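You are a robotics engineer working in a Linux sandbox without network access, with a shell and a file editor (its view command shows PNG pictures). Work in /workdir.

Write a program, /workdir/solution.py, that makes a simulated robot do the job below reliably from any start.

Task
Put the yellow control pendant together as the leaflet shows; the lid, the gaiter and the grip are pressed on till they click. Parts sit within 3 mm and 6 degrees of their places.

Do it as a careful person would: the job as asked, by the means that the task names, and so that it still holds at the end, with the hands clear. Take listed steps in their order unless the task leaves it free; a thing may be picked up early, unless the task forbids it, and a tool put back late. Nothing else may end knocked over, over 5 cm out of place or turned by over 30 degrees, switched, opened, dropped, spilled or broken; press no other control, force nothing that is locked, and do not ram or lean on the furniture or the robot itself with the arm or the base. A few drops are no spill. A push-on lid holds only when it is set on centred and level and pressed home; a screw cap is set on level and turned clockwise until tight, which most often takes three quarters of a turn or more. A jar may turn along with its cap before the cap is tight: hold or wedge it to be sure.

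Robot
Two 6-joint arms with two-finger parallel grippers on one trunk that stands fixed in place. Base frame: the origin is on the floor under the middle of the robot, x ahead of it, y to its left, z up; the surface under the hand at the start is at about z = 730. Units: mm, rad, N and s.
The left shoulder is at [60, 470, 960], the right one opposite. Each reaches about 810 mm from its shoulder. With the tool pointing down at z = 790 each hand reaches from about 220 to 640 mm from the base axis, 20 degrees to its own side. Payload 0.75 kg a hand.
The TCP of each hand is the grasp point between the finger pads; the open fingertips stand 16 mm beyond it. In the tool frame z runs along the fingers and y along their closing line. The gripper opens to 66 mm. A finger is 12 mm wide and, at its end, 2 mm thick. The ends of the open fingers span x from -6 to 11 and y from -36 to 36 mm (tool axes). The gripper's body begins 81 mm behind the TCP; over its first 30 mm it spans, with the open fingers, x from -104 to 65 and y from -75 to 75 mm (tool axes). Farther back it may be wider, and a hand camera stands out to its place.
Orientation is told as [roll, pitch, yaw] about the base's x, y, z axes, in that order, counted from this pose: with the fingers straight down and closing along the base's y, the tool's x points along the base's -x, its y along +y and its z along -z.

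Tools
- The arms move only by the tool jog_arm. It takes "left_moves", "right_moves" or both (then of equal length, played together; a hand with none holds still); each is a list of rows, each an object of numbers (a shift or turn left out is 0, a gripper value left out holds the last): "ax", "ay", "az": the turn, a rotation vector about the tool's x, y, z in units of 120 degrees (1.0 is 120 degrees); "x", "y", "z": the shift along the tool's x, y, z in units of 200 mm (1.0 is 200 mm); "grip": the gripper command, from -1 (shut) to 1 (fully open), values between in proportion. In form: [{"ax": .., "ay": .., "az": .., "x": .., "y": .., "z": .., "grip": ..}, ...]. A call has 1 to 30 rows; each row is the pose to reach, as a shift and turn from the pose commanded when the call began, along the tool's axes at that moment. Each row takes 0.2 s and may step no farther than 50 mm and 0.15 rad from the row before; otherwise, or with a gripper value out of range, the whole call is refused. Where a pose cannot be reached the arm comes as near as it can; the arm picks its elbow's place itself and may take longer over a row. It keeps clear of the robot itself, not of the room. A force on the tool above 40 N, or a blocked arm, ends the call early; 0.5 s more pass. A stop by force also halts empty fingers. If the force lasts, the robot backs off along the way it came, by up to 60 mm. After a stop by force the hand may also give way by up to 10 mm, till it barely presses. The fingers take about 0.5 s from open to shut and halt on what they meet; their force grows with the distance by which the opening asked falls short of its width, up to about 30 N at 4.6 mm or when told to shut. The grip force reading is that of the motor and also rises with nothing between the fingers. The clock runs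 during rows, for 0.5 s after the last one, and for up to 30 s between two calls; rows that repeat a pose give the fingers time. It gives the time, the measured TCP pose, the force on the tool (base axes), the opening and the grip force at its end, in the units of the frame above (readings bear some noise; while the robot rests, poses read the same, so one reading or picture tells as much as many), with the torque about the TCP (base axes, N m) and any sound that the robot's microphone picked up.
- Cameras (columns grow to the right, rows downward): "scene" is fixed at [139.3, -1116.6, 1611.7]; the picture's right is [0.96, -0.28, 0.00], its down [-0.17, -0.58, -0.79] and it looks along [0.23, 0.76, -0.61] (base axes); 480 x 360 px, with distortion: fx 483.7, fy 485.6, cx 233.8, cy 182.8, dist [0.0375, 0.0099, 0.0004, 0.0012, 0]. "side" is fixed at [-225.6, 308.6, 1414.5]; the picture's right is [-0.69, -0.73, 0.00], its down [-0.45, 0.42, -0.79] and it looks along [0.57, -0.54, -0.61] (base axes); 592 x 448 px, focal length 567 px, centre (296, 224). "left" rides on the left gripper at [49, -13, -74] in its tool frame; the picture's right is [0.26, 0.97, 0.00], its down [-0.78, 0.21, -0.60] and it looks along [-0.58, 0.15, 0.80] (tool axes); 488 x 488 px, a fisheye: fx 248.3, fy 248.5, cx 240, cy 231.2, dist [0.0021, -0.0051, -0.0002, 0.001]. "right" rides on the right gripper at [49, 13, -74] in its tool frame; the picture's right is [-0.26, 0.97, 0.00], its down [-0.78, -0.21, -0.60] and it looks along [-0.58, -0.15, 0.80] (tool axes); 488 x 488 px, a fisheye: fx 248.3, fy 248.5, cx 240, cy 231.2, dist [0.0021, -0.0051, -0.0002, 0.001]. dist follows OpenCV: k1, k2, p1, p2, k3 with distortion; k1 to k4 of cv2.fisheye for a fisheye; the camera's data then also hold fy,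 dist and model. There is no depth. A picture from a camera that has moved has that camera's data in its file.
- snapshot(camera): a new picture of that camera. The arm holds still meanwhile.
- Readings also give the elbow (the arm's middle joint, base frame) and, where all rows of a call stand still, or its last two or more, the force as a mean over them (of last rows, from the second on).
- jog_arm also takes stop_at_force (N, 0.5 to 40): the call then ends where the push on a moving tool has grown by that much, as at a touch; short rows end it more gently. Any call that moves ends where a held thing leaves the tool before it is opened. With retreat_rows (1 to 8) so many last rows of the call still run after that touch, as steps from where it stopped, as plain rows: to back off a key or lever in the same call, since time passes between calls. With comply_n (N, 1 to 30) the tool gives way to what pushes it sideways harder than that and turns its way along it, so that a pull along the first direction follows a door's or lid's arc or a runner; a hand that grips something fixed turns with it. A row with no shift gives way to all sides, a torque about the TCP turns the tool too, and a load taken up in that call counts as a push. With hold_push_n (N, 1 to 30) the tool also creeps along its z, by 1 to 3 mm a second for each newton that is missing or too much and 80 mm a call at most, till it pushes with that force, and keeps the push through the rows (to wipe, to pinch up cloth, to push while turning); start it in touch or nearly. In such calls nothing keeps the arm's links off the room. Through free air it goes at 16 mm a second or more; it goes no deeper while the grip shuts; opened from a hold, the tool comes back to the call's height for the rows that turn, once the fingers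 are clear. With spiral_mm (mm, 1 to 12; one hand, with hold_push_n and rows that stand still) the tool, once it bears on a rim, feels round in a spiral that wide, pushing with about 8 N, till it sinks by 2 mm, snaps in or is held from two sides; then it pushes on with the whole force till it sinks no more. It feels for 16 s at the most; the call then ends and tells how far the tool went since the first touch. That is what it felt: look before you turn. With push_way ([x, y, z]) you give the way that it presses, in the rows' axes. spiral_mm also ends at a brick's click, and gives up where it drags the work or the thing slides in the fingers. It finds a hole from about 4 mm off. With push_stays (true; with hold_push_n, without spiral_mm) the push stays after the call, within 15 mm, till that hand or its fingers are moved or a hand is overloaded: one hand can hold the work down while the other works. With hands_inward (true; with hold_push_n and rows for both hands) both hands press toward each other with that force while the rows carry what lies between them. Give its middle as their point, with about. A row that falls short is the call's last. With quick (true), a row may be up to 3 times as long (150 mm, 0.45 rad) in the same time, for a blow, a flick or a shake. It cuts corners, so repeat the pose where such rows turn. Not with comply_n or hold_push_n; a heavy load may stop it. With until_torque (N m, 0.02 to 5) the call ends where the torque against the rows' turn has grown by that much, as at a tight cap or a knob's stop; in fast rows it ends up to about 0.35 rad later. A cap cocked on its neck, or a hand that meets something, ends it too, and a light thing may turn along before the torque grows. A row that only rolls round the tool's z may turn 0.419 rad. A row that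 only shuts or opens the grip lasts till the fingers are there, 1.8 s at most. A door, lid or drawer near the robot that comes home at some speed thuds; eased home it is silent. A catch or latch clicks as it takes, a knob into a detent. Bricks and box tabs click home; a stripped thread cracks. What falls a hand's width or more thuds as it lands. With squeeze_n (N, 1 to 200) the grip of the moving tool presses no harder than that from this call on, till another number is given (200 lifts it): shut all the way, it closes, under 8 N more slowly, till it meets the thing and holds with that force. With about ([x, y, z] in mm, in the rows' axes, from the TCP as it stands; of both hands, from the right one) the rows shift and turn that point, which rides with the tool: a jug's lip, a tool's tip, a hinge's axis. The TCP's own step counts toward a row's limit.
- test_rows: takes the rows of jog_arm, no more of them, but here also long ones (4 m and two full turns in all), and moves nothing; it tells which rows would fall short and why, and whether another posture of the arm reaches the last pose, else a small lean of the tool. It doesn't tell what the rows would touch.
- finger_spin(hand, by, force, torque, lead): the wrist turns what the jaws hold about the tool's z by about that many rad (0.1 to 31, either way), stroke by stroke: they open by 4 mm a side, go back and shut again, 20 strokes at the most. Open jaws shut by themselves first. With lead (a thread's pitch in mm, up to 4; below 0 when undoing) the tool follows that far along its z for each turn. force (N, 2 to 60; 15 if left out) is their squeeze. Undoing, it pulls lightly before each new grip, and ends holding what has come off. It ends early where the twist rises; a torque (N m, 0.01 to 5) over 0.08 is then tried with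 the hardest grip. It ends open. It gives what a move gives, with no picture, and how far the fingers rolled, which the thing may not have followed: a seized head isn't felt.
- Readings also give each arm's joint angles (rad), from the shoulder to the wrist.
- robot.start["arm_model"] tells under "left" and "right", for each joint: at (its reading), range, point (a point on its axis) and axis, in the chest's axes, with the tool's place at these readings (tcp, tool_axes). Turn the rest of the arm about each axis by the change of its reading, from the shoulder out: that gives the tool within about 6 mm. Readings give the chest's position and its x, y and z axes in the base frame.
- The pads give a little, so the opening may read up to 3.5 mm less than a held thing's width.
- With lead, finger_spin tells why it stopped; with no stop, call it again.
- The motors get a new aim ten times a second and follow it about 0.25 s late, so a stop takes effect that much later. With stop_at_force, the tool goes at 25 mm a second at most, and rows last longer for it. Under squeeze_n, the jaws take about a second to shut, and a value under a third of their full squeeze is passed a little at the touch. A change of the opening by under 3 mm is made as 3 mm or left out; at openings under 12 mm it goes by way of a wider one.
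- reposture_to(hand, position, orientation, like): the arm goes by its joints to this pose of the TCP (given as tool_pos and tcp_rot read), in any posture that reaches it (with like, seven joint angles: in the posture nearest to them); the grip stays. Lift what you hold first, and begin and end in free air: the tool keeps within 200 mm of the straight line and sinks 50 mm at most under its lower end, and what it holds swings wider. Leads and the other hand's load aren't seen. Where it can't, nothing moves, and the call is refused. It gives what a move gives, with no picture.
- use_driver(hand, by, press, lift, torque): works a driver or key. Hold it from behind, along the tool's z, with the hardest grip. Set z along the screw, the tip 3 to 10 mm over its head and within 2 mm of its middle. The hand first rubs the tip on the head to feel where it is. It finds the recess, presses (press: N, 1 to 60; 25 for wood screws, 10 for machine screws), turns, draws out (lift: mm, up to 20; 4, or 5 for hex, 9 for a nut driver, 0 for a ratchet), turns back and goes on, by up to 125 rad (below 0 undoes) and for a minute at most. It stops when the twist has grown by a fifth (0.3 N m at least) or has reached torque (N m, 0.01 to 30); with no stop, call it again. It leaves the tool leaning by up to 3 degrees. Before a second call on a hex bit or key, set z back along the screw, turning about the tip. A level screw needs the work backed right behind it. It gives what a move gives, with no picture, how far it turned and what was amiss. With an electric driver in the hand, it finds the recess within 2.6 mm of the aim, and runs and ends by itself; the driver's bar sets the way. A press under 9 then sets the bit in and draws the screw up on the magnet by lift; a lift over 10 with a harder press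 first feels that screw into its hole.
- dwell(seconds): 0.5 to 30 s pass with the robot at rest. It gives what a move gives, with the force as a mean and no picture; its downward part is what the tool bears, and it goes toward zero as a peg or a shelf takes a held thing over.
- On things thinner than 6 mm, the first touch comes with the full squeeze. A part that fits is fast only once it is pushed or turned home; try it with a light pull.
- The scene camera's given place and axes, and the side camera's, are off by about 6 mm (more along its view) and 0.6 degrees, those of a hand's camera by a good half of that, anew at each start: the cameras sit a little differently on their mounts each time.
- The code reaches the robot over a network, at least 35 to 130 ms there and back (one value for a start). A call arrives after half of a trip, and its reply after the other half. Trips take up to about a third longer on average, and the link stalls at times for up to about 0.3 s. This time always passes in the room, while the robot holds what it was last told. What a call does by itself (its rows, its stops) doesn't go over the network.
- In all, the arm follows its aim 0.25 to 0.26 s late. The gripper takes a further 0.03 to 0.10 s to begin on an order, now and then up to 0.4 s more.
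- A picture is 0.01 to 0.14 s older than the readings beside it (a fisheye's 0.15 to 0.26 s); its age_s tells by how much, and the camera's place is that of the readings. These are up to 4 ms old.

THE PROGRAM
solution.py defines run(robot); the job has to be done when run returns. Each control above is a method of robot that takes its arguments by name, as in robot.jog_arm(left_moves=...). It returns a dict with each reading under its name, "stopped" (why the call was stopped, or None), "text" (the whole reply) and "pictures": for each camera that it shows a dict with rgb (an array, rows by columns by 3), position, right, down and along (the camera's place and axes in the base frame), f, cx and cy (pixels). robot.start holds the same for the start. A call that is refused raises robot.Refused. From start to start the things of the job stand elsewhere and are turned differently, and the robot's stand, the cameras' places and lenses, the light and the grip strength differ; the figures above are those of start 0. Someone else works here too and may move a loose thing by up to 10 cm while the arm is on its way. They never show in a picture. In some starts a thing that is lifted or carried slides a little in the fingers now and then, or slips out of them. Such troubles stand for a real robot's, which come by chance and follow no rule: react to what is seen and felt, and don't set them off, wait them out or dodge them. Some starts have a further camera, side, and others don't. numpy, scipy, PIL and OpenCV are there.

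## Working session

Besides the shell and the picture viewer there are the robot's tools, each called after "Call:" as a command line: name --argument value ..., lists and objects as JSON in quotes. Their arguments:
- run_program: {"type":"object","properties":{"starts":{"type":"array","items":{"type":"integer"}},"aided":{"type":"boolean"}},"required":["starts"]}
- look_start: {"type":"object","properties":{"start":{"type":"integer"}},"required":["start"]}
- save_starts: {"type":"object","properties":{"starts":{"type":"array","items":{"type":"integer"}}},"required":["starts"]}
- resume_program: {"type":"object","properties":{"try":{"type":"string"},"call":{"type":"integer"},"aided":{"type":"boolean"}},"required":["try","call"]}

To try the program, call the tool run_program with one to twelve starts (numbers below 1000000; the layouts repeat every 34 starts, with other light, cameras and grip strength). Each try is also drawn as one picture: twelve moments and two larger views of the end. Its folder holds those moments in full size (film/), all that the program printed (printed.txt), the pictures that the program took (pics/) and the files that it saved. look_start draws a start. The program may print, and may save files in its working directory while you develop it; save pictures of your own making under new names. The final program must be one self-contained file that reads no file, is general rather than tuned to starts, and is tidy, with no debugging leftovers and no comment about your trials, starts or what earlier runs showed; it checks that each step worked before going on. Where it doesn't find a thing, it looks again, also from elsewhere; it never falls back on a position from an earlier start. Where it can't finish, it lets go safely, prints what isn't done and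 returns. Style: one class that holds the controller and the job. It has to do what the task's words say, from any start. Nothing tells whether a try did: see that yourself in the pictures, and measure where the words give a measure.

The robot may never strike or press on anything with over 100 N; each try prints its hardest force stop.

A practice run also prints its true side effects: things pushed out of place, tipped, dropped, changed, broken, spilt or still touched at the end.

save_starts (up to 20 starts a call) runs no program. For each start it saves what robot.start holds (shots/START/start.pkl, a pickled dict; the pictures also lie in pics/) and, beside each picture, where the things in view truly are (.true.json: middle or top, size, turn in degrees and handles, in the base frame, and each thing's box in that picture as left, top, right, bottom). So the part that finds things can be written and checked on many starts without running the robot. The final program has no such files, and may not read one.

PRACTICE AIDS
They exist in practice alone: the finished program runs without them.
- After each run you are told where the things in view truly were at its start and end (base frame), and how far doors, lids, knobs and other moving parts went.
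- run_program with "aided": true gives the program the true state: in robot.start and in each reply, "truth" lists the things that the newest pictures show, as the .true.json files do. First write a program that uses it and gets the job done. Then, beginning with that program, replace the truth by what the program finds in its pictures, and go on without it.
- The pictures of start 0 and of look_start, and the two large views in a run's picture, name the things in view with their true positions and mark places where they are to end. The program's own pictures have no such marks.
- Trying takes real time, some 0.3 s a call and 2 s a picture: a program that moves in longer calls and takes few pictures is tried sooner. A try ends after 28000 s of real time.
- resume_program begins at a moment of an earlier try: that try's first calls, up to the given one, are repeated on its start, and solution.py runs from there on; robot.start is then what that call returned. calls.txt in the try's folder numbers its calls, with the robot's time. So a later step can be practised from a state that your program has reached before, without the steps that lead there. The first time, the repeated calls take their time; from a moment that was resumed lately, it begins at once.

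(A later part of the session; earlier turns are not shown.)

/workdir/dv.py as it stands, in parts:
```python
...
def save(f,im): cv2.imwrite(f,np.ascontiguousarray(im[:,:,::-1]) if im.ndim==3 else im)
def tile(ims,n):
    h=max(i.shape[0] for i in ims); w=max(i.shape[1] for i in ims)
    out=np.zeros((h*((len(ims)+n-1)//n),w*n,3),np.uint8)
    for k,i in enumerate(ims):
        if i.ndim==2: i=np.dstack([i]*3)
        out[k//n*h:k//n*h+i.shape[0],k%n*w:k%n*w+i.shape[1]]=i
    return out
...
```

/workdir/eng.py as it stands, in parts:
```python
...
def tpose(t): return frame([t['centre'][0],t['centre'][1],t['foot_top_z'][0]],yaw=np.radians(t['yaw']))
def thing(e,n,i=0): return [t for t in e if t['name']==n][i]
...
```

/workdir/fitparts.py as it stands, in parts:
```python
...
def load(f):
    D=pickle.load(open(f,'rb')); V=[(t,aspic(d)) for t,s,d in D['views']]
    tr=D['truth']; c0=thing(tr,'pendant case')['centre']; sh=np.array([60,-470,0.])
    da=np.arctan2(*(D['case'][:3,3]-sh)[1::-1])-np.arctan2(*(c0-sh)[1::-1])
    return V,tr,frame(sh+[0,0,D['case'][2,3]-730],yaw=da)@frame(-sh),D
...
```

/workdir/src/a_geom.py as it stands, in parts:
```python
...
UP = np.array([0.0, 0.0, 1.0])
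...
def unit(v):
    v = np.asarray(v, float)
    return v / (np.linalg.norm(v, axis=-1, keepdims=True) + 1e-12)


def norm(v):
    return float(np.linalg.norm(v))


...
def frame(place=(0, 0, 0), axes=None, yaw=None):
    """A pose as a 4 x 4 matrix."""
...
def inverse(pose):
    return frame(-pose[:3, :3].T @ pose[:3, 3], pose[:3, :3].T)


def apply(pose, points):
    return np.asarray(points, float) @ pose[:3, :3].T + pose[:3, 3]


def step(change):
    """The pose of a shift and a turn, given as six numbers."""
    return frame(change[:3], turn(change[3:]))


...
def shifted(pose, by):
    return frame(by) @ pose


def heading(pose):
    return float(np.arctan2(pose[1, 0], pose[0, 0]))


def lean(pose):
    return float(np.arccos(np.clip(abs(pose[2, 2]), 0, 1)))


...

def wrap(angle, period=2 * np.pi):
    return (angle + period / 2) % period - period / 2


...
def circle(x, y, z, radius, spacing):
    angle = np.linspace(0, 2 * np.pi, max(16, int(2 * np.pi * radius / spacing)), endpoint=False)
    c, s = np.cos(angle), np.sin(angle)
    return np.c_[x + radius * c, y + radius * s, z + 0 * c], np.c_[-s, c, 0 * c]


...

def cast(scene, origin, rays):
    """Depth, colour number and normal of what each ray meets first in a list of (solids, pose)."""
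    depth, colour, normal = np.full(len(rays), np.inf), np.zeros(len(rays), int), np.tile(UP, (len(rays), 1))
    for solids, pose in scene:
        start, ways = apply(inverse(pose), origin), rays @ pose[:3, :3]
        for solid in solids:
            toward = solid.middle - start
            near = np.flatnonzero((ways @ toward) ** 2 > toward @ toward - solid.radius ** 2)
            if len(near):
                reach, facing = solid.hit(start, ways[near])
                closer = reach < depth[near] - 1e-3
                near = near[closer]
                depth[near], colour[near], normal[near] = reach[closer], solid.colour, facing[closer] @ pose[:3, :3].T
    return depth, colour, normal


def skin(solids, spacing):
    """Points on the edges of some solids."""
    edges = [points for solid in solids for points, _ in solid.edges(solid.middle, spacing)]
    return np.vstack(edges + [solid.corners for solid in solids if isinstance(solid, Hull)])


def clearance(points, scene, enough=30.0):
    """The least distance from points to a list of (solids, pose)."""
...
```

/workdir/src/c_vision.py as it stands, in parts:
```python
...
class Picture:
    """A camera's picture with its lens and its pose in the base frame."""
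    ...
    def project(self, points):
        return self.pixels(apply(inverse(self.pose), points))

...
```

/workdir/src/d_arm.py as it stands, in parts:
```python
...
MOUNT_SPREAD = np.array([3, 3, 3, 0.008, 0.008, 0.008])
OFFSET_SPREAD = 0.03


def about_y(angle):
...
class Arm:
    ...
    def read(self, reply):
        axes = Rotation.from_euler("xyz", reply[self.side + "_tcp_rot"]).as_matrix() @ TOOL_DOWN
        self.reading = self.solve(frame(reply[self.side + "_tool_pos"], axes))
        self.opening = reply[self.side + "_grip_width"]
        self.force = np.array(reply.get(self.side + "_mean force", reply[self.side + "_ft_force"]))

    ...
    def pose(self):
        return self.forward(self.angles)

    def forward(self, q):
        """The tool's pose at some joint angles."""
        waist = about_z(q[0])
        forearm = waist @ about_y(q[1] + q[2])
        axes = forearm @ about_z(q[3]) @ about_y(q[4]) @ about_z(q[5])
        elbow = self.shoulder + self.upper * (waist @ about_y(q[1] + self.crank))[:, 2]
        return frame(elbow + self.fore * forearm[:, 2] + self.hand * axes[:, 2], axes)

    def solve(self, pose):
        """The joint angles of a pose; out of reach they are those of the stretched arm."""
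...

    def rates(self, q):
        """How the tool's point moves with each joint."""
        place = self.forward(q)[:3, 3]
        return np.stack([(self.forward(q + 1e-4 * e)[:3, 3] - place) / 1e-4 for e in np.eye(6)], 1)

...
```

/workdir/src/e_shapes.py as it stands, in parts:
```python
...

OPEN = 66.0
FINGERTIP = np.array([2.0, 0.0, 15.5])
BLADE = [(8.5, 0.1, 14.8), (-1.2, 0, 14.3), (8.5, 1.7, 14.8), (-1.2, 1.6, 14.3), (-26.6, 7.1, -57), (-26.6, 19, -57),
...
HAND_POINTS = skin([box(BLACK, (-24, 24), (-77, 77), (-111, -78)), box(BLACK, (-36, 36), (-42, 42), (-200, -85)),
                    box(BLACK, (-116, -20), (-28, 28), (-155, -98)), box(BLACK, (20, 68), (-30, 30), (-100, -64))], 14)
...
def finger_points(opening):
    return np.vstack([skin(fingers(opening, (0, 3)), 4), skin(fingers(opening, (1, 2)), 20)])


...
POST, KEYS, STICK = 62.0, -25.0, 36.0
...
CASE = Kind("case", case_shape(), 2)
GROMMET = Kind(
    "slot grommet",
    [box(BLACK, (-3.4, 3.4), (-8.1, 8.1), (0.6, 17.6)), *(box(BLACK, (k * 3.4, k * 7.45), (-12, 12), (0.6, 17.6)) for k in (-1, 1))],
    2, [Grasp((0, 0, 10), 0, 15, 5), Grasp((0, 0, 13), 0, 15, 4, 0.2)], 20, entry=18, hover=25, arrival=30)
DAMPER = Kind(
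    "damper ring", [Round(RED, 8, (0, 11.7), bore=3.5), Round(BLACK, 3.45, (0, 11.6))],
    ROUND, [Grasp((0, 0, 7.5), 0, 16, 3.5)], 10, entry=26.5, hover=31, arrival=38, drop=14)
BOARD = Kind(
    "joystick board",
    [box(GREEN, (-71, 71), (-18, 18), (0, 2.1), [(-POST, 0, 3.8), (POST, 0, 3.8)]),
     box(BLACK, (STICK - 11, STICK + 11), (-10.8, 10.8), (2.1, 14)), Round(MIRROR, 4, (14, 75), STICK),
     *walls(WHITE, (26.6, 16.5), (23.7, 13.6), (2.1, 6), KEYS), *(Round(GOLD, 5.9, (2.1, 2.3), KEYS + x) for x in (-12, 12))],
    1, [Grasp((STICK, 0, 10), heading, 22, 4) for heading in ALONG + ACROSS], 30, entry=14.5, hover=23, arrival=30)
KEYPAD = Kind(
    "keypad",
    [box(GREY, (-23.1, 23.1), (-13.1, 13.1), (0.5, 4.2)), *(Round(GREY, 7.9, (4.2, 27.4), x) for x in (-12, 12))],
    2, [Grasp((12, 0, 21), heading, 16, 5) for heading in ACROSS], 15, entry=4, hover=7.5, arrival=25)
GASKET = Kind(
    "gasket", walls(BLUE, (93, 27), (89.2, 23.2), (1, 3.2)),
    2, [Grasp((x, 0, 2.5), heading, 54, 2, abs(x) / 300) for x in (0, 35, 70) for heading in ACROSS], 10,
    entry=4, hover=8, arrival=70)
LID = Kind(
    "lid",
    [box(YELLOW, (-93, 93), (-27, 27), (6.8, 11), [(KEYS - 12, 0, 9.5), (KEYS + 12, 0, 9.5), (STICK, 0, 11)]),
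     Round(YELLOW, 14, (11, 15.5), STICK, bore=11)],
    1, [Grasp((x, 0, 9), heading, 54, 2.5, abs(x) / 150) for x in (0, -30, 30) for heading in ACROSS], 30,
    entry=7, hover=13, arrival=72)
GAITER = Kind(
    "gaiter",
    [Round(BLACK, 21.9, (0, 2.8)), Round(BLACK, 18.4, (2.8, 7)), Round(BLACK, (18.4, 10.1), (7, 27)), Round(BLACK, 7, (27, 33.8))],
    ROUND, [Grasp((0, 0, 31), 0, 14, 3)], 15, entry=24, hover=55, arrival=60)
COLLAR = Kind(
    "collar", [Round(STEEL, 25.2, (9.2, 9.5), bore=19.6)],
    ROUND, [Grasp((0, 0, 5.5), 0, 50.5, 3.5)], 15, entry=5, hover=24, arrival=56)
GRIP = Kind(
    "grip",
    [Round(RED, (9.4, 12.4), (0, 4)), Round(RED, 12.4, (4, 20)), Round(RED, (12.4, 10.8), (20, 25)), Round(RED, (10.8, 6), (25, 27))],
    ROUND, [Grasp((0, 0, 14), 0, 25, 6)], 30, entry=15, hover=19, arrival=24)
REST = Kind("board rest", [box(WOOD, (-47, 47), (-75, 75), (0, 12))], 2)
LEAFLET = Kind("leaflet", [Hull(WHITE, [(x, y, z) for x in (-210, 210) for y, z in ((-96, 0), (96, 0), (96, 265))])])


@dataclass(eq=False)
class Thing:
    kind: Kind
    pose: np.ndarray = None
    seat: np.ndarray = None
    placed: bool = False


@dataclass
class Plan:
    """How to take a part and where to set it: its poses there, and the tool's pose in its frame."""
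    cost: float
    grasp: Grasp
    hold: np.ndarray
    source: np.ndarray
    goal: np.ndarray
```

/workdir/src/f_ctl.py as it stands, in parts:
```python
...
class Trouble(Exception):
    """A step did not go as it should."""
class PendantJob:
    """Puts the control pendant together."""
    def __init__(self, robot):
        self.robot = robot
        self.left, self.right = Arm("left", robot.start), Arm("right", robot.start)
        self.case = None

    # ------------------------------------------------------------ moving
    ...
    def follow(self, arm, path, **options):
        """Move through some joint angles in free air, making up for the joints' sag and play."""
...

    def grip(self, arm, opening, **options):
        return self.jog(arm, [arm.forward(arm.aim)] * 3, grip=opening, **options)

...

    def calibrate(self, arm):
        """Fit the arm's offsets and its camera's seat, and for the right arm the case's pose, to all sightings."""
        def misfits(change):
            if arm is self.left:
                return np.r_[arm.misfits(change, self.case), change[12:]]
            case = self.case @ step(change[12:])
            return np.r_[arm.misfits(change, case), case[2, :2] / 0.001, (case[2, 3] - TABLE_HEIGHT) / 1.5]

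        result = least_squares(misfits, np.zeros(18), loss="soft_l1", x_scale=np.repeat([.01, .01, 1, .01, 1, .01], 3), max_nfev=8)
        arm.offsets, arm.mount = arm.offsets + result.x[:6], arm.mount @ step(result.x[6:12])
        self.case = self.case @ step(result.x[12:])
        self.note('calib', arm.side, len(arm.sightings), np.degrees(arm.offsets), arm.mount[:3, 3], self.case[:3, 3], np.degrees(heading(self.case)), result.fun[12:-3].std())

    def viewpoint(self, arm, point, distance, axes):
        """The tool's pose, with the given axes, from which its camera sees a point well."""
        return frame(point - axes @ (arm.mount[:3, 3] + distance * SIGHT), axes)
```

View /workdir/v/a.png

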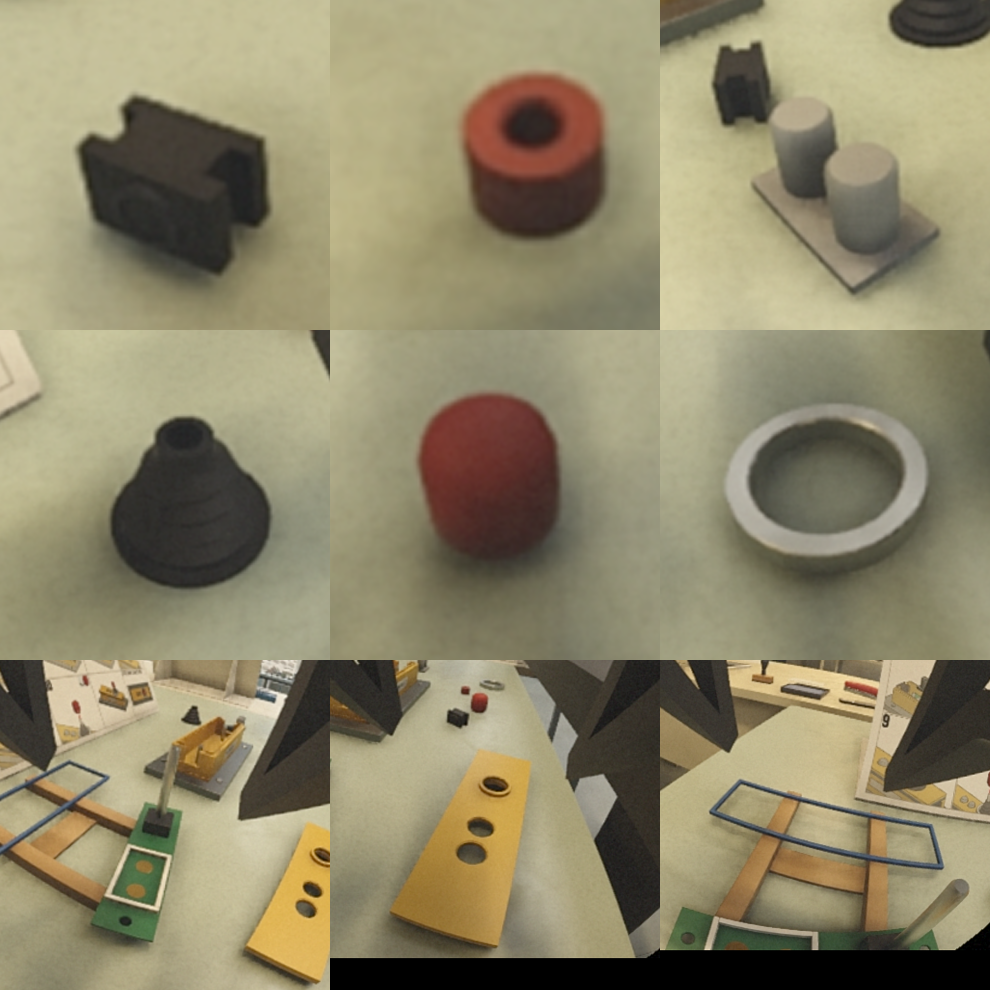

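```bash
cd /workdir && cat > t8.py <<'E'
from eng import *
import json
ims=[]
for s in (0,3,7,9):
    S=pickle.load(open(f'shots/{s}/start.pkl','rb'))
    tr=json.load(open(f'shots/{s}/pics/000_scene.true.json'))
    tr=tr if isinstance(tr,list) else tr.get('things',tr)
    for cam in ('scene','side'):
        if cam not in S['pictures']: continue
        p=Picture(S['pictures'][cam]); im=p.rgb.astype(np.uint8).copy()
        for n,k in (('pendant leaflet',LEAFLET),('wooden board rest',REST)):
            try: T=tpose(thing(tr,n))
            except Exception as e: continue
            for u in p.project(apply(T,skin(k.solids,6))): cv2.circle(im,(int(u[0]),int(u[1])),0,(255,0,255),-1)
        ims.append(cv2.resize(im,(480,360)))
dv.save('v/a.png',dv.tile(ims[:6],3))
print(S.keys())
A=Arm('right',S); print(A.upper,A.fore,A.hand,A.crank)
import collections
T=pickle.load(open('truth_all.pkl','rb'))
for s in range(34):
    c=thing(T[s],'pendant case'); l=thing(T[s],'pendant leaflet'); P=tpose(c)
    print(s,c['centre'][:2],c['yaw'],[int(norm((apply(P,[x,0,0])-[60,-470,0])[:2])) for x in(-90,-62,0,36,62,90)],[int(norm((apply(P,[x,0,0])-[60,470,0])[:2])) for x in(-90,0,90)],l['centre'][:2],l['yaw'],l['size'])
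E
python t8.py
```

```text
dict_keys(['stopped', 'text', 'time', 'left_tool_pos', 'left_tcp_rot', 'left_ft_force', 'left_moment', 'left_grip_width', 'left_grasp_force', 'left_joint angles', 'left_elbow', 'right_tool_pos', 'right_tcp_rot', 'right_ft_force', 'right_moment', 'right_grip_width', 'right_grasp_force', 'right_joint angles', 'right_elbow', 'chest position', 'chest axes', 'pictures', 'arm_model'])
305.8848312682406 299.91242054973316 199.74068188528844 0.19600300181844527
0 [457.0, -210.0] -91.0 [530, 512, 474, 455, 442, 430] [712, 787, 865] [746.0, -259.0] -82.0 [420.0, 193.0, 265.0]
1 [422.0, -137.0] -88.0 [554, 534, 491, 469, 453, 438] [629, 706, 786] [668.0, -138.0] -90.0 [420.0, 193.0, 265.0]Traceback (most recent call last):
  File "/workdir/t8.py", line 22, in <module>
    c=thing(T[s],'pendant case'); l=thing(T[s],'pendant leaflet'); P=tpose(c)
                                    ~~~~~^^^^^^^^^^^^^^^^^^^^^^^^
  File "/workdir/eng.py", line 23, in thing
    def thing(e,n,i=0): return [t for t in e if t['name']==n][i]
                               ~~~~~~~~~~~~~~~~~~~~~~~~~~~~~~^^^
IndexError: list index out of range
```

View /workdir/v/a.png

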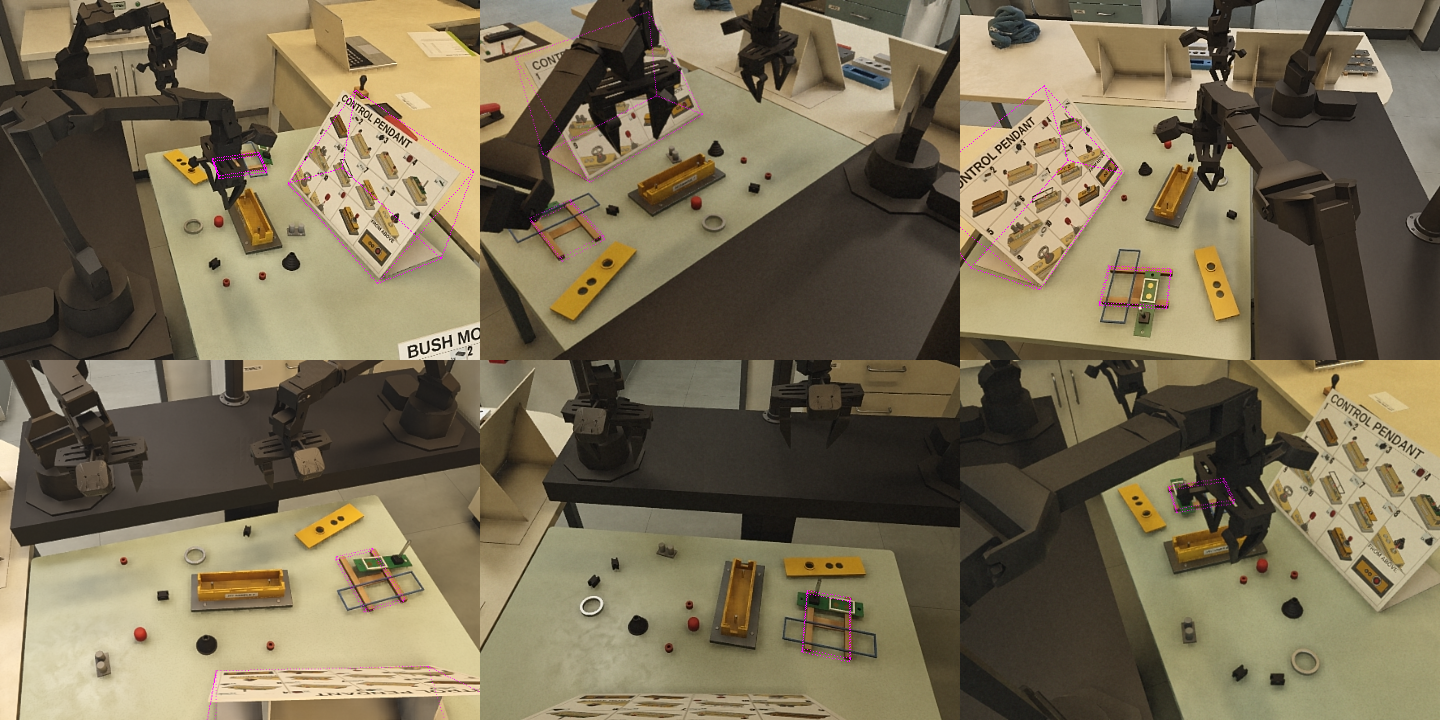

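```bash
cd /workdir && cat > t8.py <<'E'
from eng import *
T=pickle.load(open('truth_all.pkl','rb'))
for s in range(34):
    c=thing(T[s],'pendant case'); l=[t for t in T[s] if t['name']=='pendant leaflet']; P=tpose(c)
    print(s,c['centre'][:2],c['yaw'],[int(norm((apply(P,[x,0,0])-[60,-470,0])[:2])) for x in(-90,-62,0,36,62,90)],[int(norm((apply(P,[x,0,0])-[60,470,0])[:2])) for x in(-90,0,90)],[(l['centre'][:2],l['yaw']) for l in l],len(T[s]))
E
python t8.py
```

```text
0 [457.0, -210.0] -91.0 [530, 512, 474, 455, 442, 430] [712, 787, 865] [([746.0, -259.0], -82.0)] 14
1 [422.0, -137.0] -88.0 [554, 534, 491, 469, 453, 438] [629, 706, 786] [([668.0, -138.0], -90.0)] 14
2 [520.0, -110.0] -90.0 [643, 624, 584, 562, 548, 533] [672, 740, 812] [] 13
3 [397.0, -133.0] 79.0 [405, 426, 476, 506, 529, 553] [761, 690, 624] [([708.0, -39.0], -103.0)] 14
4 [449.0, -123.0] 113.0 [499, 504, 521, 533, 544, 556] [797, 709, 620] [([689.0, -212.0], -86.0)] 14
5 [425.0, -109.0] -84.0 [573, 554, 513, 491, 477, 462] [605, 684, 766] [([674.0, -130.0], -87.0)] 14
6 [431.0, -195.0] 85.0 [407, 423, 461, 486, 505, 525] [837, 761, 688] [([660.0, -205.0], -76.0)] 14
7 [429.0, -76.0] -4.0 [488, 502, 539, 563, 580, 600] [607, 658, 717] [] 13
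8 [482.0, -182.0] -91.0 [567, 549, 510, 490, 477, 464] [703, 776, 852] [] 13
9 [420.0, -120.0] -93.0 [571, 549, 502, 476, 458, 440] [618, 691, 767] [([672.0, -84.0], -89.0)] 14
10 [496.0, -130.0] -87.0 [608, 590, 552, 533, 519, 506] [668, 741, 818] [] 13
11 [452.0, -188.0] -91.0 [541, 522, 482, 462, 448, 435] [691, 765, 843] [] 13
12 [420.0, -160.0] -90.0 [538, 517, 475, 452, 437, 421] [648, 725, 804] [([696.0, -204.0], -83.0)] 14
13 [520.0, -110.0] -90.0 [643, 624, 584, 562, 548, 533] [672, 740, 812] [] 13
14 [470.0, -160.0] -90.0 [572, 553, 514, 493, 479, 465] [678, 751, 828] [] 13
15 [372.0, -198.0] -90.0 [477, 457, 413, 391, 376, 361] [656, 737, 819] [([642.0, -231.0], -87.0)] 14
16 [395.0, -117.0] 91.0 [427, 444, 486, 512, 532, 554] [756, 675, 598] [([680.0, -48.0], -92.0)] 14
17 [544.0, -108.0] -90.0 [662, 643, 604, 583, 569, 555] [687, 753, 824] [] 13
18 [496.0, -108.0] -89.0 [626, 607, 566, 544, 530, 515] [653, 724, 798] [] 13
19 [413.0, -110.0] 117.0 [483, 488, 504, 516, 527, 539] [768, 678, 589] [([634.0, -87.0], -88.0)] 15
20 [463.0, -122.0] -91.0 [596, 575, 532, 509, 493, 477] [644, 716, 791] [] 13
21 [520.0, -110.0] -90.0 [643, 624, 584, 562, 548, 533] [672, 740, 812] [] 13
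22 [417.0, -125.0] 89.0 [437, 454, 496, 522, 542, 563] [771, 693, 619] [([704.0, -120.0], -104.0)] 14
23 [402.0, -99.0] -94.0 [577, 554, 504, 477, 457, 437] [592, 663, 739] [] 14
24 [517.0, -126.0] -89.0 [629, 610, 572, 551, 537, 524] [680, 751, 825] [] 13
25 [470.0, -110.0] -90.0 [608, 588, 545, 522, 506, 490] [638, 710, 785] [([716.0, -181.0], -91.0)] 14
26 [520.0, -110.0] -90.0 [643, 624, 584, 562, 548, 533] [672, 740, 812] [([806.0, -181.0], -104.0)] 14
27 [501.0, -96.0] -93.0 [643, 622, 578, 554, 537, 520] [652, 717, 787] [] 13
28 [370.0, -210.0] -90.0 [467, 446, 404, 382, 367, 353] [666, 747, 830] [([633.0, -165.0], -84.0)] 14
29 [416.0, -117.0] -93.0 [571, 548, 501, 475, 457, 438] [614, 686, 762] [] 12
30 [420.0, -160.0] -90.0 [538, 517, 475, 452, 437, 421] [648, 725, 804] [([694.0, -105.0], -98.0)] 14
31 [447.0, -97.0] -91.0 [604, 582, 537, 512, 495, 478] [615, 686, 761] [([707.0, -101.0], -93.0)] 14
32 [528.0, -186.0] -93.0 [602, 584, 547, 528, 515, 502] [737, 805, 878] [] 13
33 [408.0, -111.0] -93.0 [570, 548, 499, 473, 455, 436] [604, 677, 753] [([686.0, -70.0], -83.0)] 14
```

```bash
cd /workdir && python - <<'E'
import pickle
T=pickle.load(open('truth_all.pkl','rb'))
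base={t['name'] for t in T[9]}
for s in range(34):
    for t in T[s]:
        if t['name'] not in base: print(s,t)
    m=base-{t['name'] for t in T[s]}-{'pendant leaflet'}
    if m: print(s,'missing',m)
for s in range(34):
    print(s,[ (t['name'][:5],t['centre'],t['yaw'],t['tilt'],t['foot_top_z']) for t in T[s] if t['name'] in('joystick board','lid gasket')])
E
```

```text
19 {'name': 'mould leaflet', 'centre': [590.0, -741.0, 863.0], 'size': [420.0, 193.0, 265.0], 'yaw': 0.0, 'tilt': 0, 'foot_top_z': [730.0, 995.0]}
23 {'name': 'mould leaflet', 'centre': [640.0, -741.0, 863.0], 'size': [420.0, 193.0, 265.0], 'yaw': 0.0, 'tilt': 0, 'foot_top_z': [730.0, 995.0], 'box': [-40, 245, -28, 283]}
29 missing {'wooden board rest'}
0 [('joyst', [613.0, 96.0, 771.0], -99.0, 21, [730.0, 813.0]), ('lid g', [545.0, 58.0, 744.0], -93.0, 0, [742.0, 746.0])]
1 [('joyst', [383.0, 105.0, 778.0], 113.0, 20, [730.0, 825.0]), ('lid g', [509.0, 106.0, 744.0], -82.0, 0, [742.0, 746.0])]
2 [('joyst', [497.0, 220.0, 778.0], 75.0, 9, [730.0, 827.0]), ('lid g', [570.0, 138.0, 744.0], -108.0, 0, [742.0, 746.0])]
3 [('joyst', [408.0, 211.0, 780.0], 90.0, 10, [730.0, 829.0]), ('lid g', [477.0, 165.0, 744.0], -88.0, 0, [742.0, 746.0])]
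4 [('joyst', [476.0, 271.0, 773.0], -96.0, 8, [725.0, 820.0]), ('lid g', [508.0, 151.0, 744.0], -115.0, 0, [742.0, 746.0])]
5 [('joyst', [418.0, 246.0, 775.0], -110.0, 7, [729.0, 821.0]), ('lid g', [491.0, 156.0, 744.0], -95.0, 0, [742.0, 746.0])]
6 [('joyst', [357.0, 89.0, 779.0], -103.0, 0, [742.0, 817.0]), ('lid g', [438.0, 70.0, 744.0], -103.0, 0, [742.0, 746.0])]
7 [('joyst', [420.0, 123.0, 779.0], -97.0, 0, [742.0, 817.0]), ('lid g', [503.0, 113.0, 744.0], -97.0, 0, [742.0, 746.0])]
8 [('joyst', [475.0, 192.0, 775.0], -102.0, 7, [729.0, 821.0]), ('lid g', [566.0, 107.0, 744.0], -89.0, 0, [742.0, 746.0])]
9 [('joyst', [400.0, 126.0, 779.0], -76.0, 0, [742.0, 817.0]), ('lid g', [508.0, 139.0, 744.0], -88.0, 0, [742.0, 746.0])]
10 [('joyst', [555.0, 231.0, 776.0], 69.0, 7, [730.0, 822.0]), ('lid g', [655.0, 164.0, 744.0], -83.0, 0, [742.0, 746.0])]
11 [('joyst', [471.0, 75.0, 779.0], -100.0, 0, [742.0, 817.0]), ('lid g', [553.0, 60.0, 744.0], -100.0, 0, [742.0, 746.0])]
12 [('joyst', [429.0, 151.0, 777.0], 101.0, 8, [730.0, 825.0]), ('lid g', [516.0, 97.0, 744.0], -84.0, 0, [742.0, 746.0])]
13 [('joyst', [452.0, 125.0, 779.0], -92.0, 0, [742.0, 817.0]), ('lid g', [561.0, 142.0, 744.0], -90.0, 0, [742.0, 746.0])]
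14 [('joyst', [477.0, 116.0, 779.0], -97.0, 0, [742.0, 817.0]), ('lid g', [537.0, 108.0, 744.0], -106.0, 0, [742.0, 746.0])]
15 [('joyst', [372.0, 131.0, 777.0], 72.0, 7, [730.0, 823.0]), ('lid g', [435.0, 53.0, 744.0], -96.0, 0, [742.0, 746.0])]
16 [('joyst', [442.0, 205.0, 774.0], -117.0, 5, [730.0, 818.0]), ('lid g', [487.0, 100.0, 744.0], -90.0, 0, [742.0, 746.0])]
17 [('joyst', [466.0, 113.0, 779.0], 96.0, 0, [742.0, 817.0]), ('lid g', [558.0, 140.0, 744.0], -80.0, 0, [742.0, 746.0])]
18 [('joyst', [520.0, 148.0, 779.0], -77.0, 0, [742.0, 817.0]), ('lid g', [601.0, 166.0, 744.0], -77.0, 0, [742.0, 746.0])]
19 [('joyst', [382.0, 147.0, 779.0], -82.0, 0, [742.0, 817.0]), ('lid g', [464.0, 159.0, 744.0], -82.0, 0, [742.0, 746.0])]
20 [('joyst', [443.0, 116.0, 779.0], -96.0, 0, [742.0, 817.0]), ('lid g', [533.0, 136.0, 744.0], -77.0, 0, [742.0, 746.0])]
21 [('joyst', [503.0, 126.0, 779.0], -106.0, 0, [742.0, 817.0]), ('lid g', [590.0, 137.0, 744.0], -102.0, 0, [742.0, 746.0])]
22 [('joyst', [368.0, 46.0, 767.0], 174.0, 0, [730.0, 805.0]), ('lid g', [478.0, 125.0, 744.0], -90.0, 0, [742.0, 746.0])]
23 [('joyst', [453.0, 225.0, 776.0], 76.0, 7, [730.0, 822.0]), ('lid g', [505.0, 142.0, 744.0], -95.0, 0, [742.0, 746.0])]
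24 [('joyst', [623.0, 36.0, 771.0], -102.0, 20, [730.0, 813.0]), ('lid g', [567.0, 107.0, 744.0], -98.0, 0, [742.0, 746.0])]
25 [('joyst', [553.0, -51.0, 767.0], -91.0, 0, [730.0, 805.0]), ('lid g', [528.0, 143.0, 744.0], -118.0, 0, [742.0, 746.0])]
26 [('joyst', [495.0, 154.0, 779.0], -81.0, 0, [742.0, 817.0]), ('lid g', [577.0, 167.0, 744.0], -81.0, 0, [742.0, 746.0])]
27 [('joyst', [466.0, 127.0, 779.0], 104.0, 0, [742.0, 817.0]), ('lid g', [555.0, 150.0, 744.0], -85.0, 0, [742.0, 746.0])]
28 [('joyst', [338.0, 10.0, 779.0], 106.0, 0, [742.0, 817.0]), ('lid g', [437.0, 47.0, 744.0], -83.0, 0, [742.0, 746.0])]
29 [('joyst', [444.0, 233.0, 777.0], 121.0, 9, [730.0, 824.0]), ('lid g', [520.0, 156.0, 744.0], -97.0, 0, [742.0, 746.0])]
30 [('joyst', [373.0, 147.0, 778.0], 90.0, 9, [730.0, 826.0]), ('lid g', [448.0, 70.0, 744.0], -102.0, 0, [742.0, 746.0])]
31 [('joyst', [593.0, 215.0, 767.0], -92.0, 0, [730.0, 805.0]), ('lid g', [518.0, 150.0, 744.0], -98.0, 0, [742.0, 746.0])]
32 [('joyst', [422.0, -81.0, 767.0], 77.0, 0, [730.0, 805.0]), ('lid g', [534.0, 93.0, 744.0], -84.0, 0, [742.0, 746.0])]
33 [('joyst', [371.0, 144.0, 779.0], -73.0, 0, [742.0, 817.0]), ('lid g', [453.0, 117.0, 744.0], -90.0, 0, [742.0, 746.0])]
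```

```bash
cd /workdir && python - <<'E'
import re
s=open('src/a_geom.py').read()
s=s.replace('''def cast(scene, origin, rays):''','''class Moved:
    """A solid at some pose within a larger shape."""

    def __init__(self, solid, pose):
        self.solid, self.pose, self.back = solid, pose, inverse(pose)
        self.colour, self.middle, self.radius = solid.colour, apply(pose, solid.middle), solid.radius

    def hit(self, origin, rays):
        depth, normal = self.solid.hit(apply(self.back, origin), rays @ self.pose[:3, :3])
        return depth, normal @ self.back[:3, :3]

    def edges(self, eye, spacing):
        return [(apply(self.pose, points), tangents @ self.back[:3, :3])
                for points, tangents in self.solid.edges(apply(self.back, eye), spacing)]


def cast(scene, origin, rays):''')
s=s.replace('''def wrap(angle''','''def information_in(pose, spread):
    """The information matrix of a pose whose shift and turn are known so well along its parent's axes."""
    axes = np.kron(np.eye(2), pose[:3, :3])
    return axes.T @ np.diag(np.asarray(spread, float) ** -2) @ axes


def levelled(pose):
    return frame(pose[:3, 3], yaw=heading(pose))


def wrap(angle''')
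open('src/a_geom.py','w').write(s)

s=open('src/d_arm.py').read()
s=s.replace('''OFFSET_SPREAD = 0.03
''','''OFFSET_SPREAD = 0.03
WRIST_REACH = 597.0
''')
s=s.replace('''    def rates(self, q):''','''    def spare(self, pose):
        """How much farther out than a pose the arm could reach."""
        x, y, z = apply(pose, [0, 0, -self.hand]) - self.shoulder
        return float(np.sqrt(max(WRIST_REACH ** 2 - z * z, 0)) - np.hypot(x, y))

    def nearest(self, pose, inward=0.0):
        """The joint angles of a pose, drawn toward the shoulder as far as it is out of reach, or farther."""
        way = unit((apply(pose, [0, 0, -self.hand]) - self.shoulder) * [1, 1, 0])
        return self.solve(shifted(pose, way * min(self.spare(pose), -inward)))

    def rates(self, q):''')
open('src/d_arm.py','w').write(s)

s=open('src/e_shapes.py').read()
i=s.index('@dataclass(eq=False)')
s=s[:i]+'''@dataclass(eq=False)
class Thing:
    """A thing on the table; a part has its seat in the frame of the thing that takes it."""
    kind: Kind
    base: "Thing" = None
    seat: np.ndarray = None
    pose: np.ndarray = None
    placed: bool = False

    @property
    def goal(self):
        return self.base.pose @ self.seat


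@dataclass
class Load:
    """A part in a hand, and its pose in the tool's frame."""
    thing: Thing
    pose: np.ndarray
    width: float


@dataclass
class Plan:
    """How an arm takes a part and sets it down: the tool's pose in the part's frame, and the part's turn at both ends."""
    cost: float
    arm: Arm
    grasp: Grasp
    hold: np.ndarray
    margin: float
    first_turn: np.ndarray
    last_turn: np.ndarray
'''
s=s.replace("((-96, 0), (96, 0), (96, 265))","((-96, 0), (96, 0), (57, 265))")
open('src/e_shapes.py','w').write(s)

s=open('src/f_ctl.py').read()
s=s.replace('OPEN = 66.0\n','')
s=s.replace('''        self.case = None
''','''        self.arms = self.right, self.left
        self.case, self.rest, self.leaflet = Thing(CASE, placed=True), Thing(REST), Thing(LEAFLET)
        self.board = Thing(BOARD, self.case, frame((0, 0, 28)))
        self.lid = Thing(LID, self.case, frame((0, 0, 41)))
        self.parts = [*(Thing(GROMMET, self.case, frame((x, 0, 26))) for x in (-90, 90)),
                      *(Thing(DAMPER, self.case, frame((x, 0, 16))) for x in (-POST, POST)),
                      self.board,
                      Thing(KEYPAD, self.board, frame((KEYS, 0, 2))),
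                      Thing(GASKET, self.case, frame((0, 0, 44))),
                      self.lid,
                      Thing(GAITER, self.lid, frame((STICK, 0, 11))),
                      Thing(COLLAR, self.lid, frame((STICK, 0, 14))),
                      Thing(GRIP, self.board, frame((STICK, 0, 60)))]
        self.things = [self.case, self.rest, self.leaflet, *self.parts]

    def scene(self, *without):
        """The known things that are in no hand, as solids and poses."""
        held = [arm.load.thing for arm in self.arms if arm.load]
        return [(thing.kind.solids, thing.pose) for thing in self.things
                if thing.pose is not None and thing not in held and thing not in without]
''')
i=s.index('    def calibrate('); j=s.index('    def viewpoint(')
s=s[:i]+'''    def calibrate(self):
        """Fit both arms' offsets, their cameras' seats and the case's pose to all sightings of the case."""
        def misfits(change):
            case = self.case.pose @ step(change[:6])
            return np.r_[case[2, :2] / 0.001, (case[2, 3] - TABLE_HEIGHT) / 0.5,
                         self.right.misfits(change[6:18], case), self.left.misfits(change[18:], case)]

        scale = np.repeat([1, 0.01, *2 * [0.01, 0.01, 1, 0.01]], 3)
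        change = least_squares(misfits, np.zeros(30), loss="soft_l1", x_scale=scale, max_nfev=8).x
        self.case.pose = self.case.pose @ step(change[:6])
        for arm, part in zip(self.arms, np.split(change[6:], 2)):
            arm.offsets, arm.mount = arm.offsets + part[:6], arm.mount @ step(part[6:])
        self.note('calib', np.degrees(self.right.offsets), np.degrees(self.left.offsets), self.case.pose[:3, 3], np.degrees(heading(self.case.pose)), misfits(np.zeros(30))[3:].std())

'''+s[j:]
s=s.replace('''    def grip(self, arm, opening''','''    def room_at(self, arm, pose, scene):
        """How far the hand and its load would be from the things at a pose."""
        points = [HAND_POINTS, finger_points(round(arm.opening))]
        if arm.load:
            points.append(apply(arm.load.pose, arm.load.thing.kind.points))
        return clearance(apply(pose, np.vstack(points)), scene)

    def travel(self, arm, target, **options):
        """Go up, across and down to a pose, high enough to clear all things."""
        start, scene = arm.pose, self.scene()

        def leg(pose, height, inward):
            rise = height - pose[2, 3]
            return [arm.nearest(shifted(pose, UP * rise * s), inward * s ** 3) for s in np.linspace(0, 1, int(rise / 25) + 2)]

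        ways, lowest = [], max(start[2, 3], target[2, 3])
        for rise, inward in ((0, 0), (20, 0), (45, 0), (70, 0), (100, 0), (45, 60), (100, 70), (130, 140), (200, 200)):
            up, down = leg(start, lowest + rise, inward), leg(target, lowest + rise, inward)[::-1]
            across = np.linspace(up[-1], down[0], int(np.abs(up[-1] - down[0]) @ [600, 600, 300, 200, 200, 100] / 25) + 2)
            ways.append((min(self.room_at(arm, arm.forward(q), scene) for q in across), [*up[1:], *down]))
            if ways[-1][0] > 20:
                break
        room, path = max(ways, key=lambda way: way[0])
        self.note('travel', arm.side, target[:3, 3], len(ways), room)
        if not self.follow(arm, path, **options):
            raise Trouble(f"the {arm.side} arm was stopped on its way: {self.reply['stopped']}")

    def grip(self, arm, opening''')
open('src/f_ctl.py','w').write(s)
E
cat > src/g_plan.py <<'E'

    # ------------------------------------------------------------ planning

    def pose_cost(self, arm, tool, opening, above, scene):
        """How awkward it is to work at a pose and to come down to it; infinite where that can't be done."""
        top = shifted(tool, above * UP)
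        spare = min(arm.spare(tool), arm.spare(top))
        room = min(arm.room(arm.solve(tool)), arm.room(arm.solve(top))) if spare > 0 else 0
        if room < 0.07:
            return np.inf
        tips, hand = apply(tool, finger_points(round(opening))), apply(tool, HAND_POINTS)
        tip_room = clearance(tips, scene, 6)
        hand_room = min(clearance(hand, scene, 25), hand[:, 2].min() - TABLE_HEIGHT)
        if tip_room < 0.3 or hand_room < 7:
            return np.inf
        return (max(0, 1 - spare / 30) ** 2 + max(0, 1 - room / 0.4) ** 2
                + (1 - tip_room / 6) ** 2 * 1.5 + (1 - hand_room / 25) ** 2)

    def plan(self, arm, thing, source, goal, seated):
        """The best way for an arm to bring a part from one pose to another, or None."""
        kind, scene, best = thing.kind, self.scene(thing), None
        holds = [(grasp.cost + (tilt / 0.6) ** 2, grasp, grasp.hold(tilt)) for grasp in kind.grasps for tilt in TILTS]
        for cost, grasp, hold in sorted(holds, key=lambda entry: entry[0]):
            if best and cost > best.cost:
                break
            end = shifted(goal, kind.drop * seated * UP)
            last = min((self.pose_cost(arm, end @ turn @ hold, grasp.width + 3, kind.hover + 8, scene), k)
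                       for k, turn in enumerate(kind.turns))
            if last[0] == np.inf:
                continue
            first = min((self.pose_cost(arm, source @ turn @ hold, grasp.width + 2 * margin, 25, scene) + 0.8 / margin, k, margin)
                        for k, turn in enumerate(kind.turns) for margin in (3, min(8, (OPEN - grasp.width) / 2)))
            cost += first[0] + last[0]
            if cost < (best.cost if best else np.inf):
                best = Plan(cost, arm, grasp, hold, first[2], kind.turns[first[1]], kind.turns[last[1]])
        return best
E
sed -i 's/^SIGHT = /TILTS = np.radians([0, -10, 10, -20, 20, -28, 28, -35, 35, -42, 42])\nSIGHT = /' src/f_ctl.py
cat > t9.py <<'E'
from eng import *
import time
T=pickle.load(open('truth_all.pkl','rb'))
NAMES={'slot grommet':GROMMET,'damper ring':DAMPER,'joystick board':BOARD,'rubber keypad':KEYPAD,'lid gasket':GASKET,'pendant lid':LID,'stick gaiter':GAITER,'clamp collar':COLLAR,'stick grip':GRIP,'pendant case':CASE,'wooden board rest':REST,'pendant leaflet':LEAFLET}
def fill(J,tr):
    for t in tr:
        if t['name'] in NAMES:
            for th in J.things:
                if th.kind is NAMES[t['name']] and th.pose is None: th.pose=tpose(t); break
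class R: pass
def job(s):
    r=R(); r.start=pickle.load(open(f'shots/{s}/start.pkl','rb')); J=PendantJob(r); fill(J,T[s]); return J
if __name__=='__main__':
  for s in range(34):
    J=job(s); out=[]; t0=time.time()
    for p in J.parts:
        pl=J.plan(J.right,p,p.pose,p.goal,True)
        if pl: out.append('%s %.1f/%d'%(p.kind.name[-4:],pl.cost,round(np.degrees(lean(pl.hold)))))
        else:
            mid=frame((330,-300,900)); sc=J.scene; 
            a=J.plan(J.right,p,frame((300,-400,830)),p.goal,True); b=[J.plan(A,p,p.pose,frame((300,A.shoulder[1],830)),False) for A in J.arms]
            out.append('%s X(%s|%s)'%(p.kind.name[-4:],'%.1f'%a.cost if a else 'NO',','.join('%.1f'%x.cost if x else '-' for x in b)))
        p.pose=p.goal
    print(s,'%.0fs'%(time.time()-t0),' '.join(out),flush=True)
E
python t9.py
```

```text
0 2s mmet 0.5/10 mmet 0.2/10 ring 0.2/0 ring 0.3/10 oard X(0.2|-,-) ypad 0.1/0 sket X(1.0|-,1.0) lid 1.8/20 iter 0.2/0 llar 0.1/0 grip 0.1/0
1 2s mmet 2.0/28 mmet 0.2/10 ring 0.2/0 ring 0.2/0 oard X(0.2|-,0.1) ypad 0.1/0 sket X(1.0|-,0.4) lid 1.2/10 iter 0.2/0 llar 0.1/0 grip 0.1/0
2 2s mmet X(1.8|-,-) mmet 0.2/0 ring 1.0/20 ring 1.5/28 oard X(0.3|-,0.1) ypad 0.5/10 sket X(1.3|-,-) lid 1.6/10 iter 0.3/10 llar 0.3/0 grip 0.2/0
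3 2s mmet 0.1/0 mmet 0.2/10 ring 0.7/20 ring 0.4/10 oard X(0.2|-,0.1) ypad 0.1/0 sket X(1.0|-,0.4) lid 2.1/20 iter 0.2/0 llar 0.2/0 grip 0.1/0
4 2s mmet 0.4/10 mmet 0.2/10 ring 0.2/0 ring 0.2/0 oard X(0.2|-,1.0) ypad 0.1/0 sket 3.8/42 lid 1.4/10 iter 0.2/0 llar 0.3/10 grip 0.1/0
5 2s mmet 0.3/10 mmet 0.1/0 ring 1.2/20 ring 0.2/0 oard X(0.2|-,-) ypad 0.1/0 sket X(1.0|-,0.4) lid 1.5/10 iter 0.3/10 llar 0.3/10 grip 0.2/0
6 1s mmet 0.3/10 mmet 0.2/10 ring 0.2/0 ring 0.2/0 oard 1.3/10 ypad 0.1/0 sket 1.6/10 lid 1.4/10 iter 0.2/0 llar 0.1/0 grip 0.2/10
7 2s mmet 0.2/10 mmet 0.7/10 ring 0.2/0 ring 0.4/10 oard X(0.3|1.9,0.1) ypad 0.2/0 sket X(1.0|-,0.4) lid 3.1/10 iter 0.3/10 llar 0.3/0 grip 0.2/10
8 2s mmet 0.3/10 mmet 0.3/10 ring 0.3/10 ring 0.3/10 oard X(0.2|-,-) ypad 0.1/0 sket X(1.0|-,0.8) lid 1.8/20 iter 0.2/0 llar 0.1/0 grip 0.2/10
9 2s mmet 0.3/10 mmet 0.1/0 ring 0.3/10 ring 0.2/0 oard X(0.2|-,0.1) ypad 0.1/0 sket X(1.0|-,0.4) lid 1.3/10 iter 0.2/0 llar 0.4/10 grip 0.1/0
10 2s mmet 0.8/20 mmet 0.1/0 ring 0.6/10 ring 0.2/0 oard X(0.2|-,0.2) ypad 0.3/0 sket X(1.1|-,-) lid X(1.1|1.7,0.1) iter 0.2/0 llar 0.1/0 grip 0.1/0
11 1s mmet 0.2/0 mmet 0.1/0 ring 0.6/10 ring 0.8/20 oard 2.4/28 ypad 0.8/20 sket 3.7/42 lid 1.8/20 iter 0.3/10 llar 0.1/0 grip 0.2/10
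12 2s mmet 0.2/0 mmet 0.2/10 ring 0.3/10 ring 0.2/0 oard X(0.2|-,0.1) ypad 0.1/0 sket X(1.0|-,0.5) lid 1.4/10 iter 0.6/20 llar 0.1/0 grip 0.2/10
13 2s mmet 2.1/28 mmet 0.1/0 ring X(0.9|-,-) ring 0.3/0 oard X(0.3|-,0.2) ypad 0.5/10 sket X(1.3|-,0.6) lid 1.2/10 iter 0.3/10 llar 0.3/0 grip 0.2/10
14 2s mmet 0.3/10 mmet 0.2/10 ring 0.3/10 ring 0.3/10 oard X(0.2|-,0.3) ypad 0.1/0 sket X(1.0|-,0.8) lid 2.0/20 iter 0.3/10 llar 0.1/0 grip 2.0/35
15 2s mmet 0.2/10 mmet 0.2/0 ring 0.2/0 ring 0.5/10 oard X(0.2|-,0.1) ypad 0.2/10 sket 1.5/10 lid 1.0/0 iter 0.2/0 llar 0.3/10 grip 0.2/0
16 1s mmet 0.4/10 mmet 0.2/10 ring 0.2/0 ring 0.2/0 oard X(0.2|-,0.1) ypad 0.1/0 sket 3.0/35 lid 2.2/28 iter 0.3/10 llar 0.3/10 grip 0.1/0
17 2s mmet 3.0/35 mmet 0.2/10 ring 1.3/20 ring 0.3/10 oard X(0.4|-,0.1) ypad 0.8/20 sket X(1.4|-,0.5) lid 1.6/10 iter 0.3/10 llar 0.3/10 grip 0.3/10
18 2s mmet 1.2/20 mmet 0.1/0 ring 0.7/20 ring 0.2/0 oard X(0.2|-,0.5) ypad 0.3/10 sket X(1.1|-,0.7) lid 2.2/20 iter 0.3/10 llar 0.2/0 grip 0.7/20
19 2s mmet 0.2/10 mmet 0.2/0 ring 0.2/0 ring 0.3/10 oard X(0.2|-,0.1) ypad 0.1/0 sket X(1.0|-,0.4) lid 2.1/20 iter 0.3/0 llar 0.1/0 grip 0.3/10
20 3s mmet 0.6/10 mmet 0.3/10 ring X(0.3|-,-) ring 0.2/0 oard X(0.2|-,0.2) ypad 0.2/10 sket X(1.0|-,0.4) lid X(1.0|-,0.1) iter 0.2/0 llar 1.3/20 grip 0.1/0
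21 2s mmet 1.8/28 mmet 0.1/0 ring 1.9/28 ring 0.3/10 oard X(0.3|-,0.3) ypad X(0.4|-,-) sket X(1.3|-,-) lid 2.3/28 iter 0.3/10 llar 0.3/0 grip 0.2/0
22 2s mmet 0.1/0 mmet 0.4/10 ring 0.8/20 ring 0.3/10 oard 0.5/10 ypad 0.1/0 sket X(1.0|-,0.4) lid 1.5/10 iter 0.2/0 llar 0.3/10 grip 0.2/0
23 2s mmet 0.5/10 mmet 0.1/0 ring 0.3/10 ring 0.3/10 oard X(0.2|-,0.1) ypad 0.2/10 sket X(1.0|-,0.4) lid 1.1/10 iter 0.2/0 llar 0.2/0 grip 1.2/28
24 2s mmet 1.2/20 mmet 0.2/10 ring 0.7/20 ring 0.3/10 oard X(0.2|-,-) ypad 0.5/10 sket X(1.2|-,1.2) lid 2.2/28 iter 0.2/0 llar 0.2/0 grip 1.0/20
25 2s mmet 0.9/20 mmet 0.4/10 ring 0.4/10 ring 0.2/0 oard 1.0/20 ypad 0.2/0 sket X(1.1|-,0.7) lid 1.6/10 iter 0.2/0 llar 0.2/0 grip 0.2/10
26 2s mmet 2.5/28 mmet 0.1/0 ring 0.9/20 ring 0.3/10 oard X(0.3|-,0.3) ypad 0.7/10 sket X(1.3|-,0.5) lid 1.9/20 iter 0.3/10 llar 0.3/0 grip 0.2/10
27 2s mmet 2.2/28 mmet 0.1/0 ring 0.9/20 ring 0.3/0 oard X(0.2|-,0.1) ypad 0.4/10 sket X(1.2|-,0.5) lid 1.7/20 iter 0.7/20 llar 0.2/0 grip 0.2/0
28 2s mmet 0.1/0 mmet 0.1/0 ring 0.4/10 ring 0.3/0 oard 0.5/10 ypad 0.1/0 sket 1.7/10 lid 1.0/0 iter 0.3/10 llar 0.3/10 grip 0.2/10
29 2s mmet 0.4/10 mmet 0.2/10 ring 0.3/0 ring 0.2/0 oard X(0.2|-,0.1) ypad 0.2/0 sket X(1.0|-,0.3) lid 1.0/0 iter 0.2/0 llar 0.2/0 grip 0.1/0
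30 2s mmet 0.2/10 mmet 0.3/10 ring 0.2/0 ring 0.2/0 oard X(0.2|-,0.1) ypad 0.1/0 sket 1.7/10 lid 1.1/10 iter 0.2/0 llar 0.3/10 grip 0.2/10
31 2s mmet 0.9/20 mmet 0.1/0 ring 0.4/10 ring 0.2/0 oard X(0.2|-,0.6) ypad 0.1/0 sket X(1.0|-,0.4) lid X(1.0|1.9,0.2) iter 0.2/0 llar 0.2/0 grip 0.8/20
32 2s mmet 0.6/10 mmet 0.2/10 ring 0.4/10 ring 0.3/10 oard 0.5/0 ypad 0.2/0 sket X(1.1|-,0.5) lid 1.2/0 iter 0.2/0 llar 0.1/0 grip 0.7/20
33 2s mmet 0.3/10 mmet 0.3/10 ring 0.3/10 ring 0.3/10 oard X(0.2|-,0.1) ypad 0.1/0 sket 2.9/28 lid 1.1/10 iter 0.2/0 llar 0.8/10 grip 0.1/0
```

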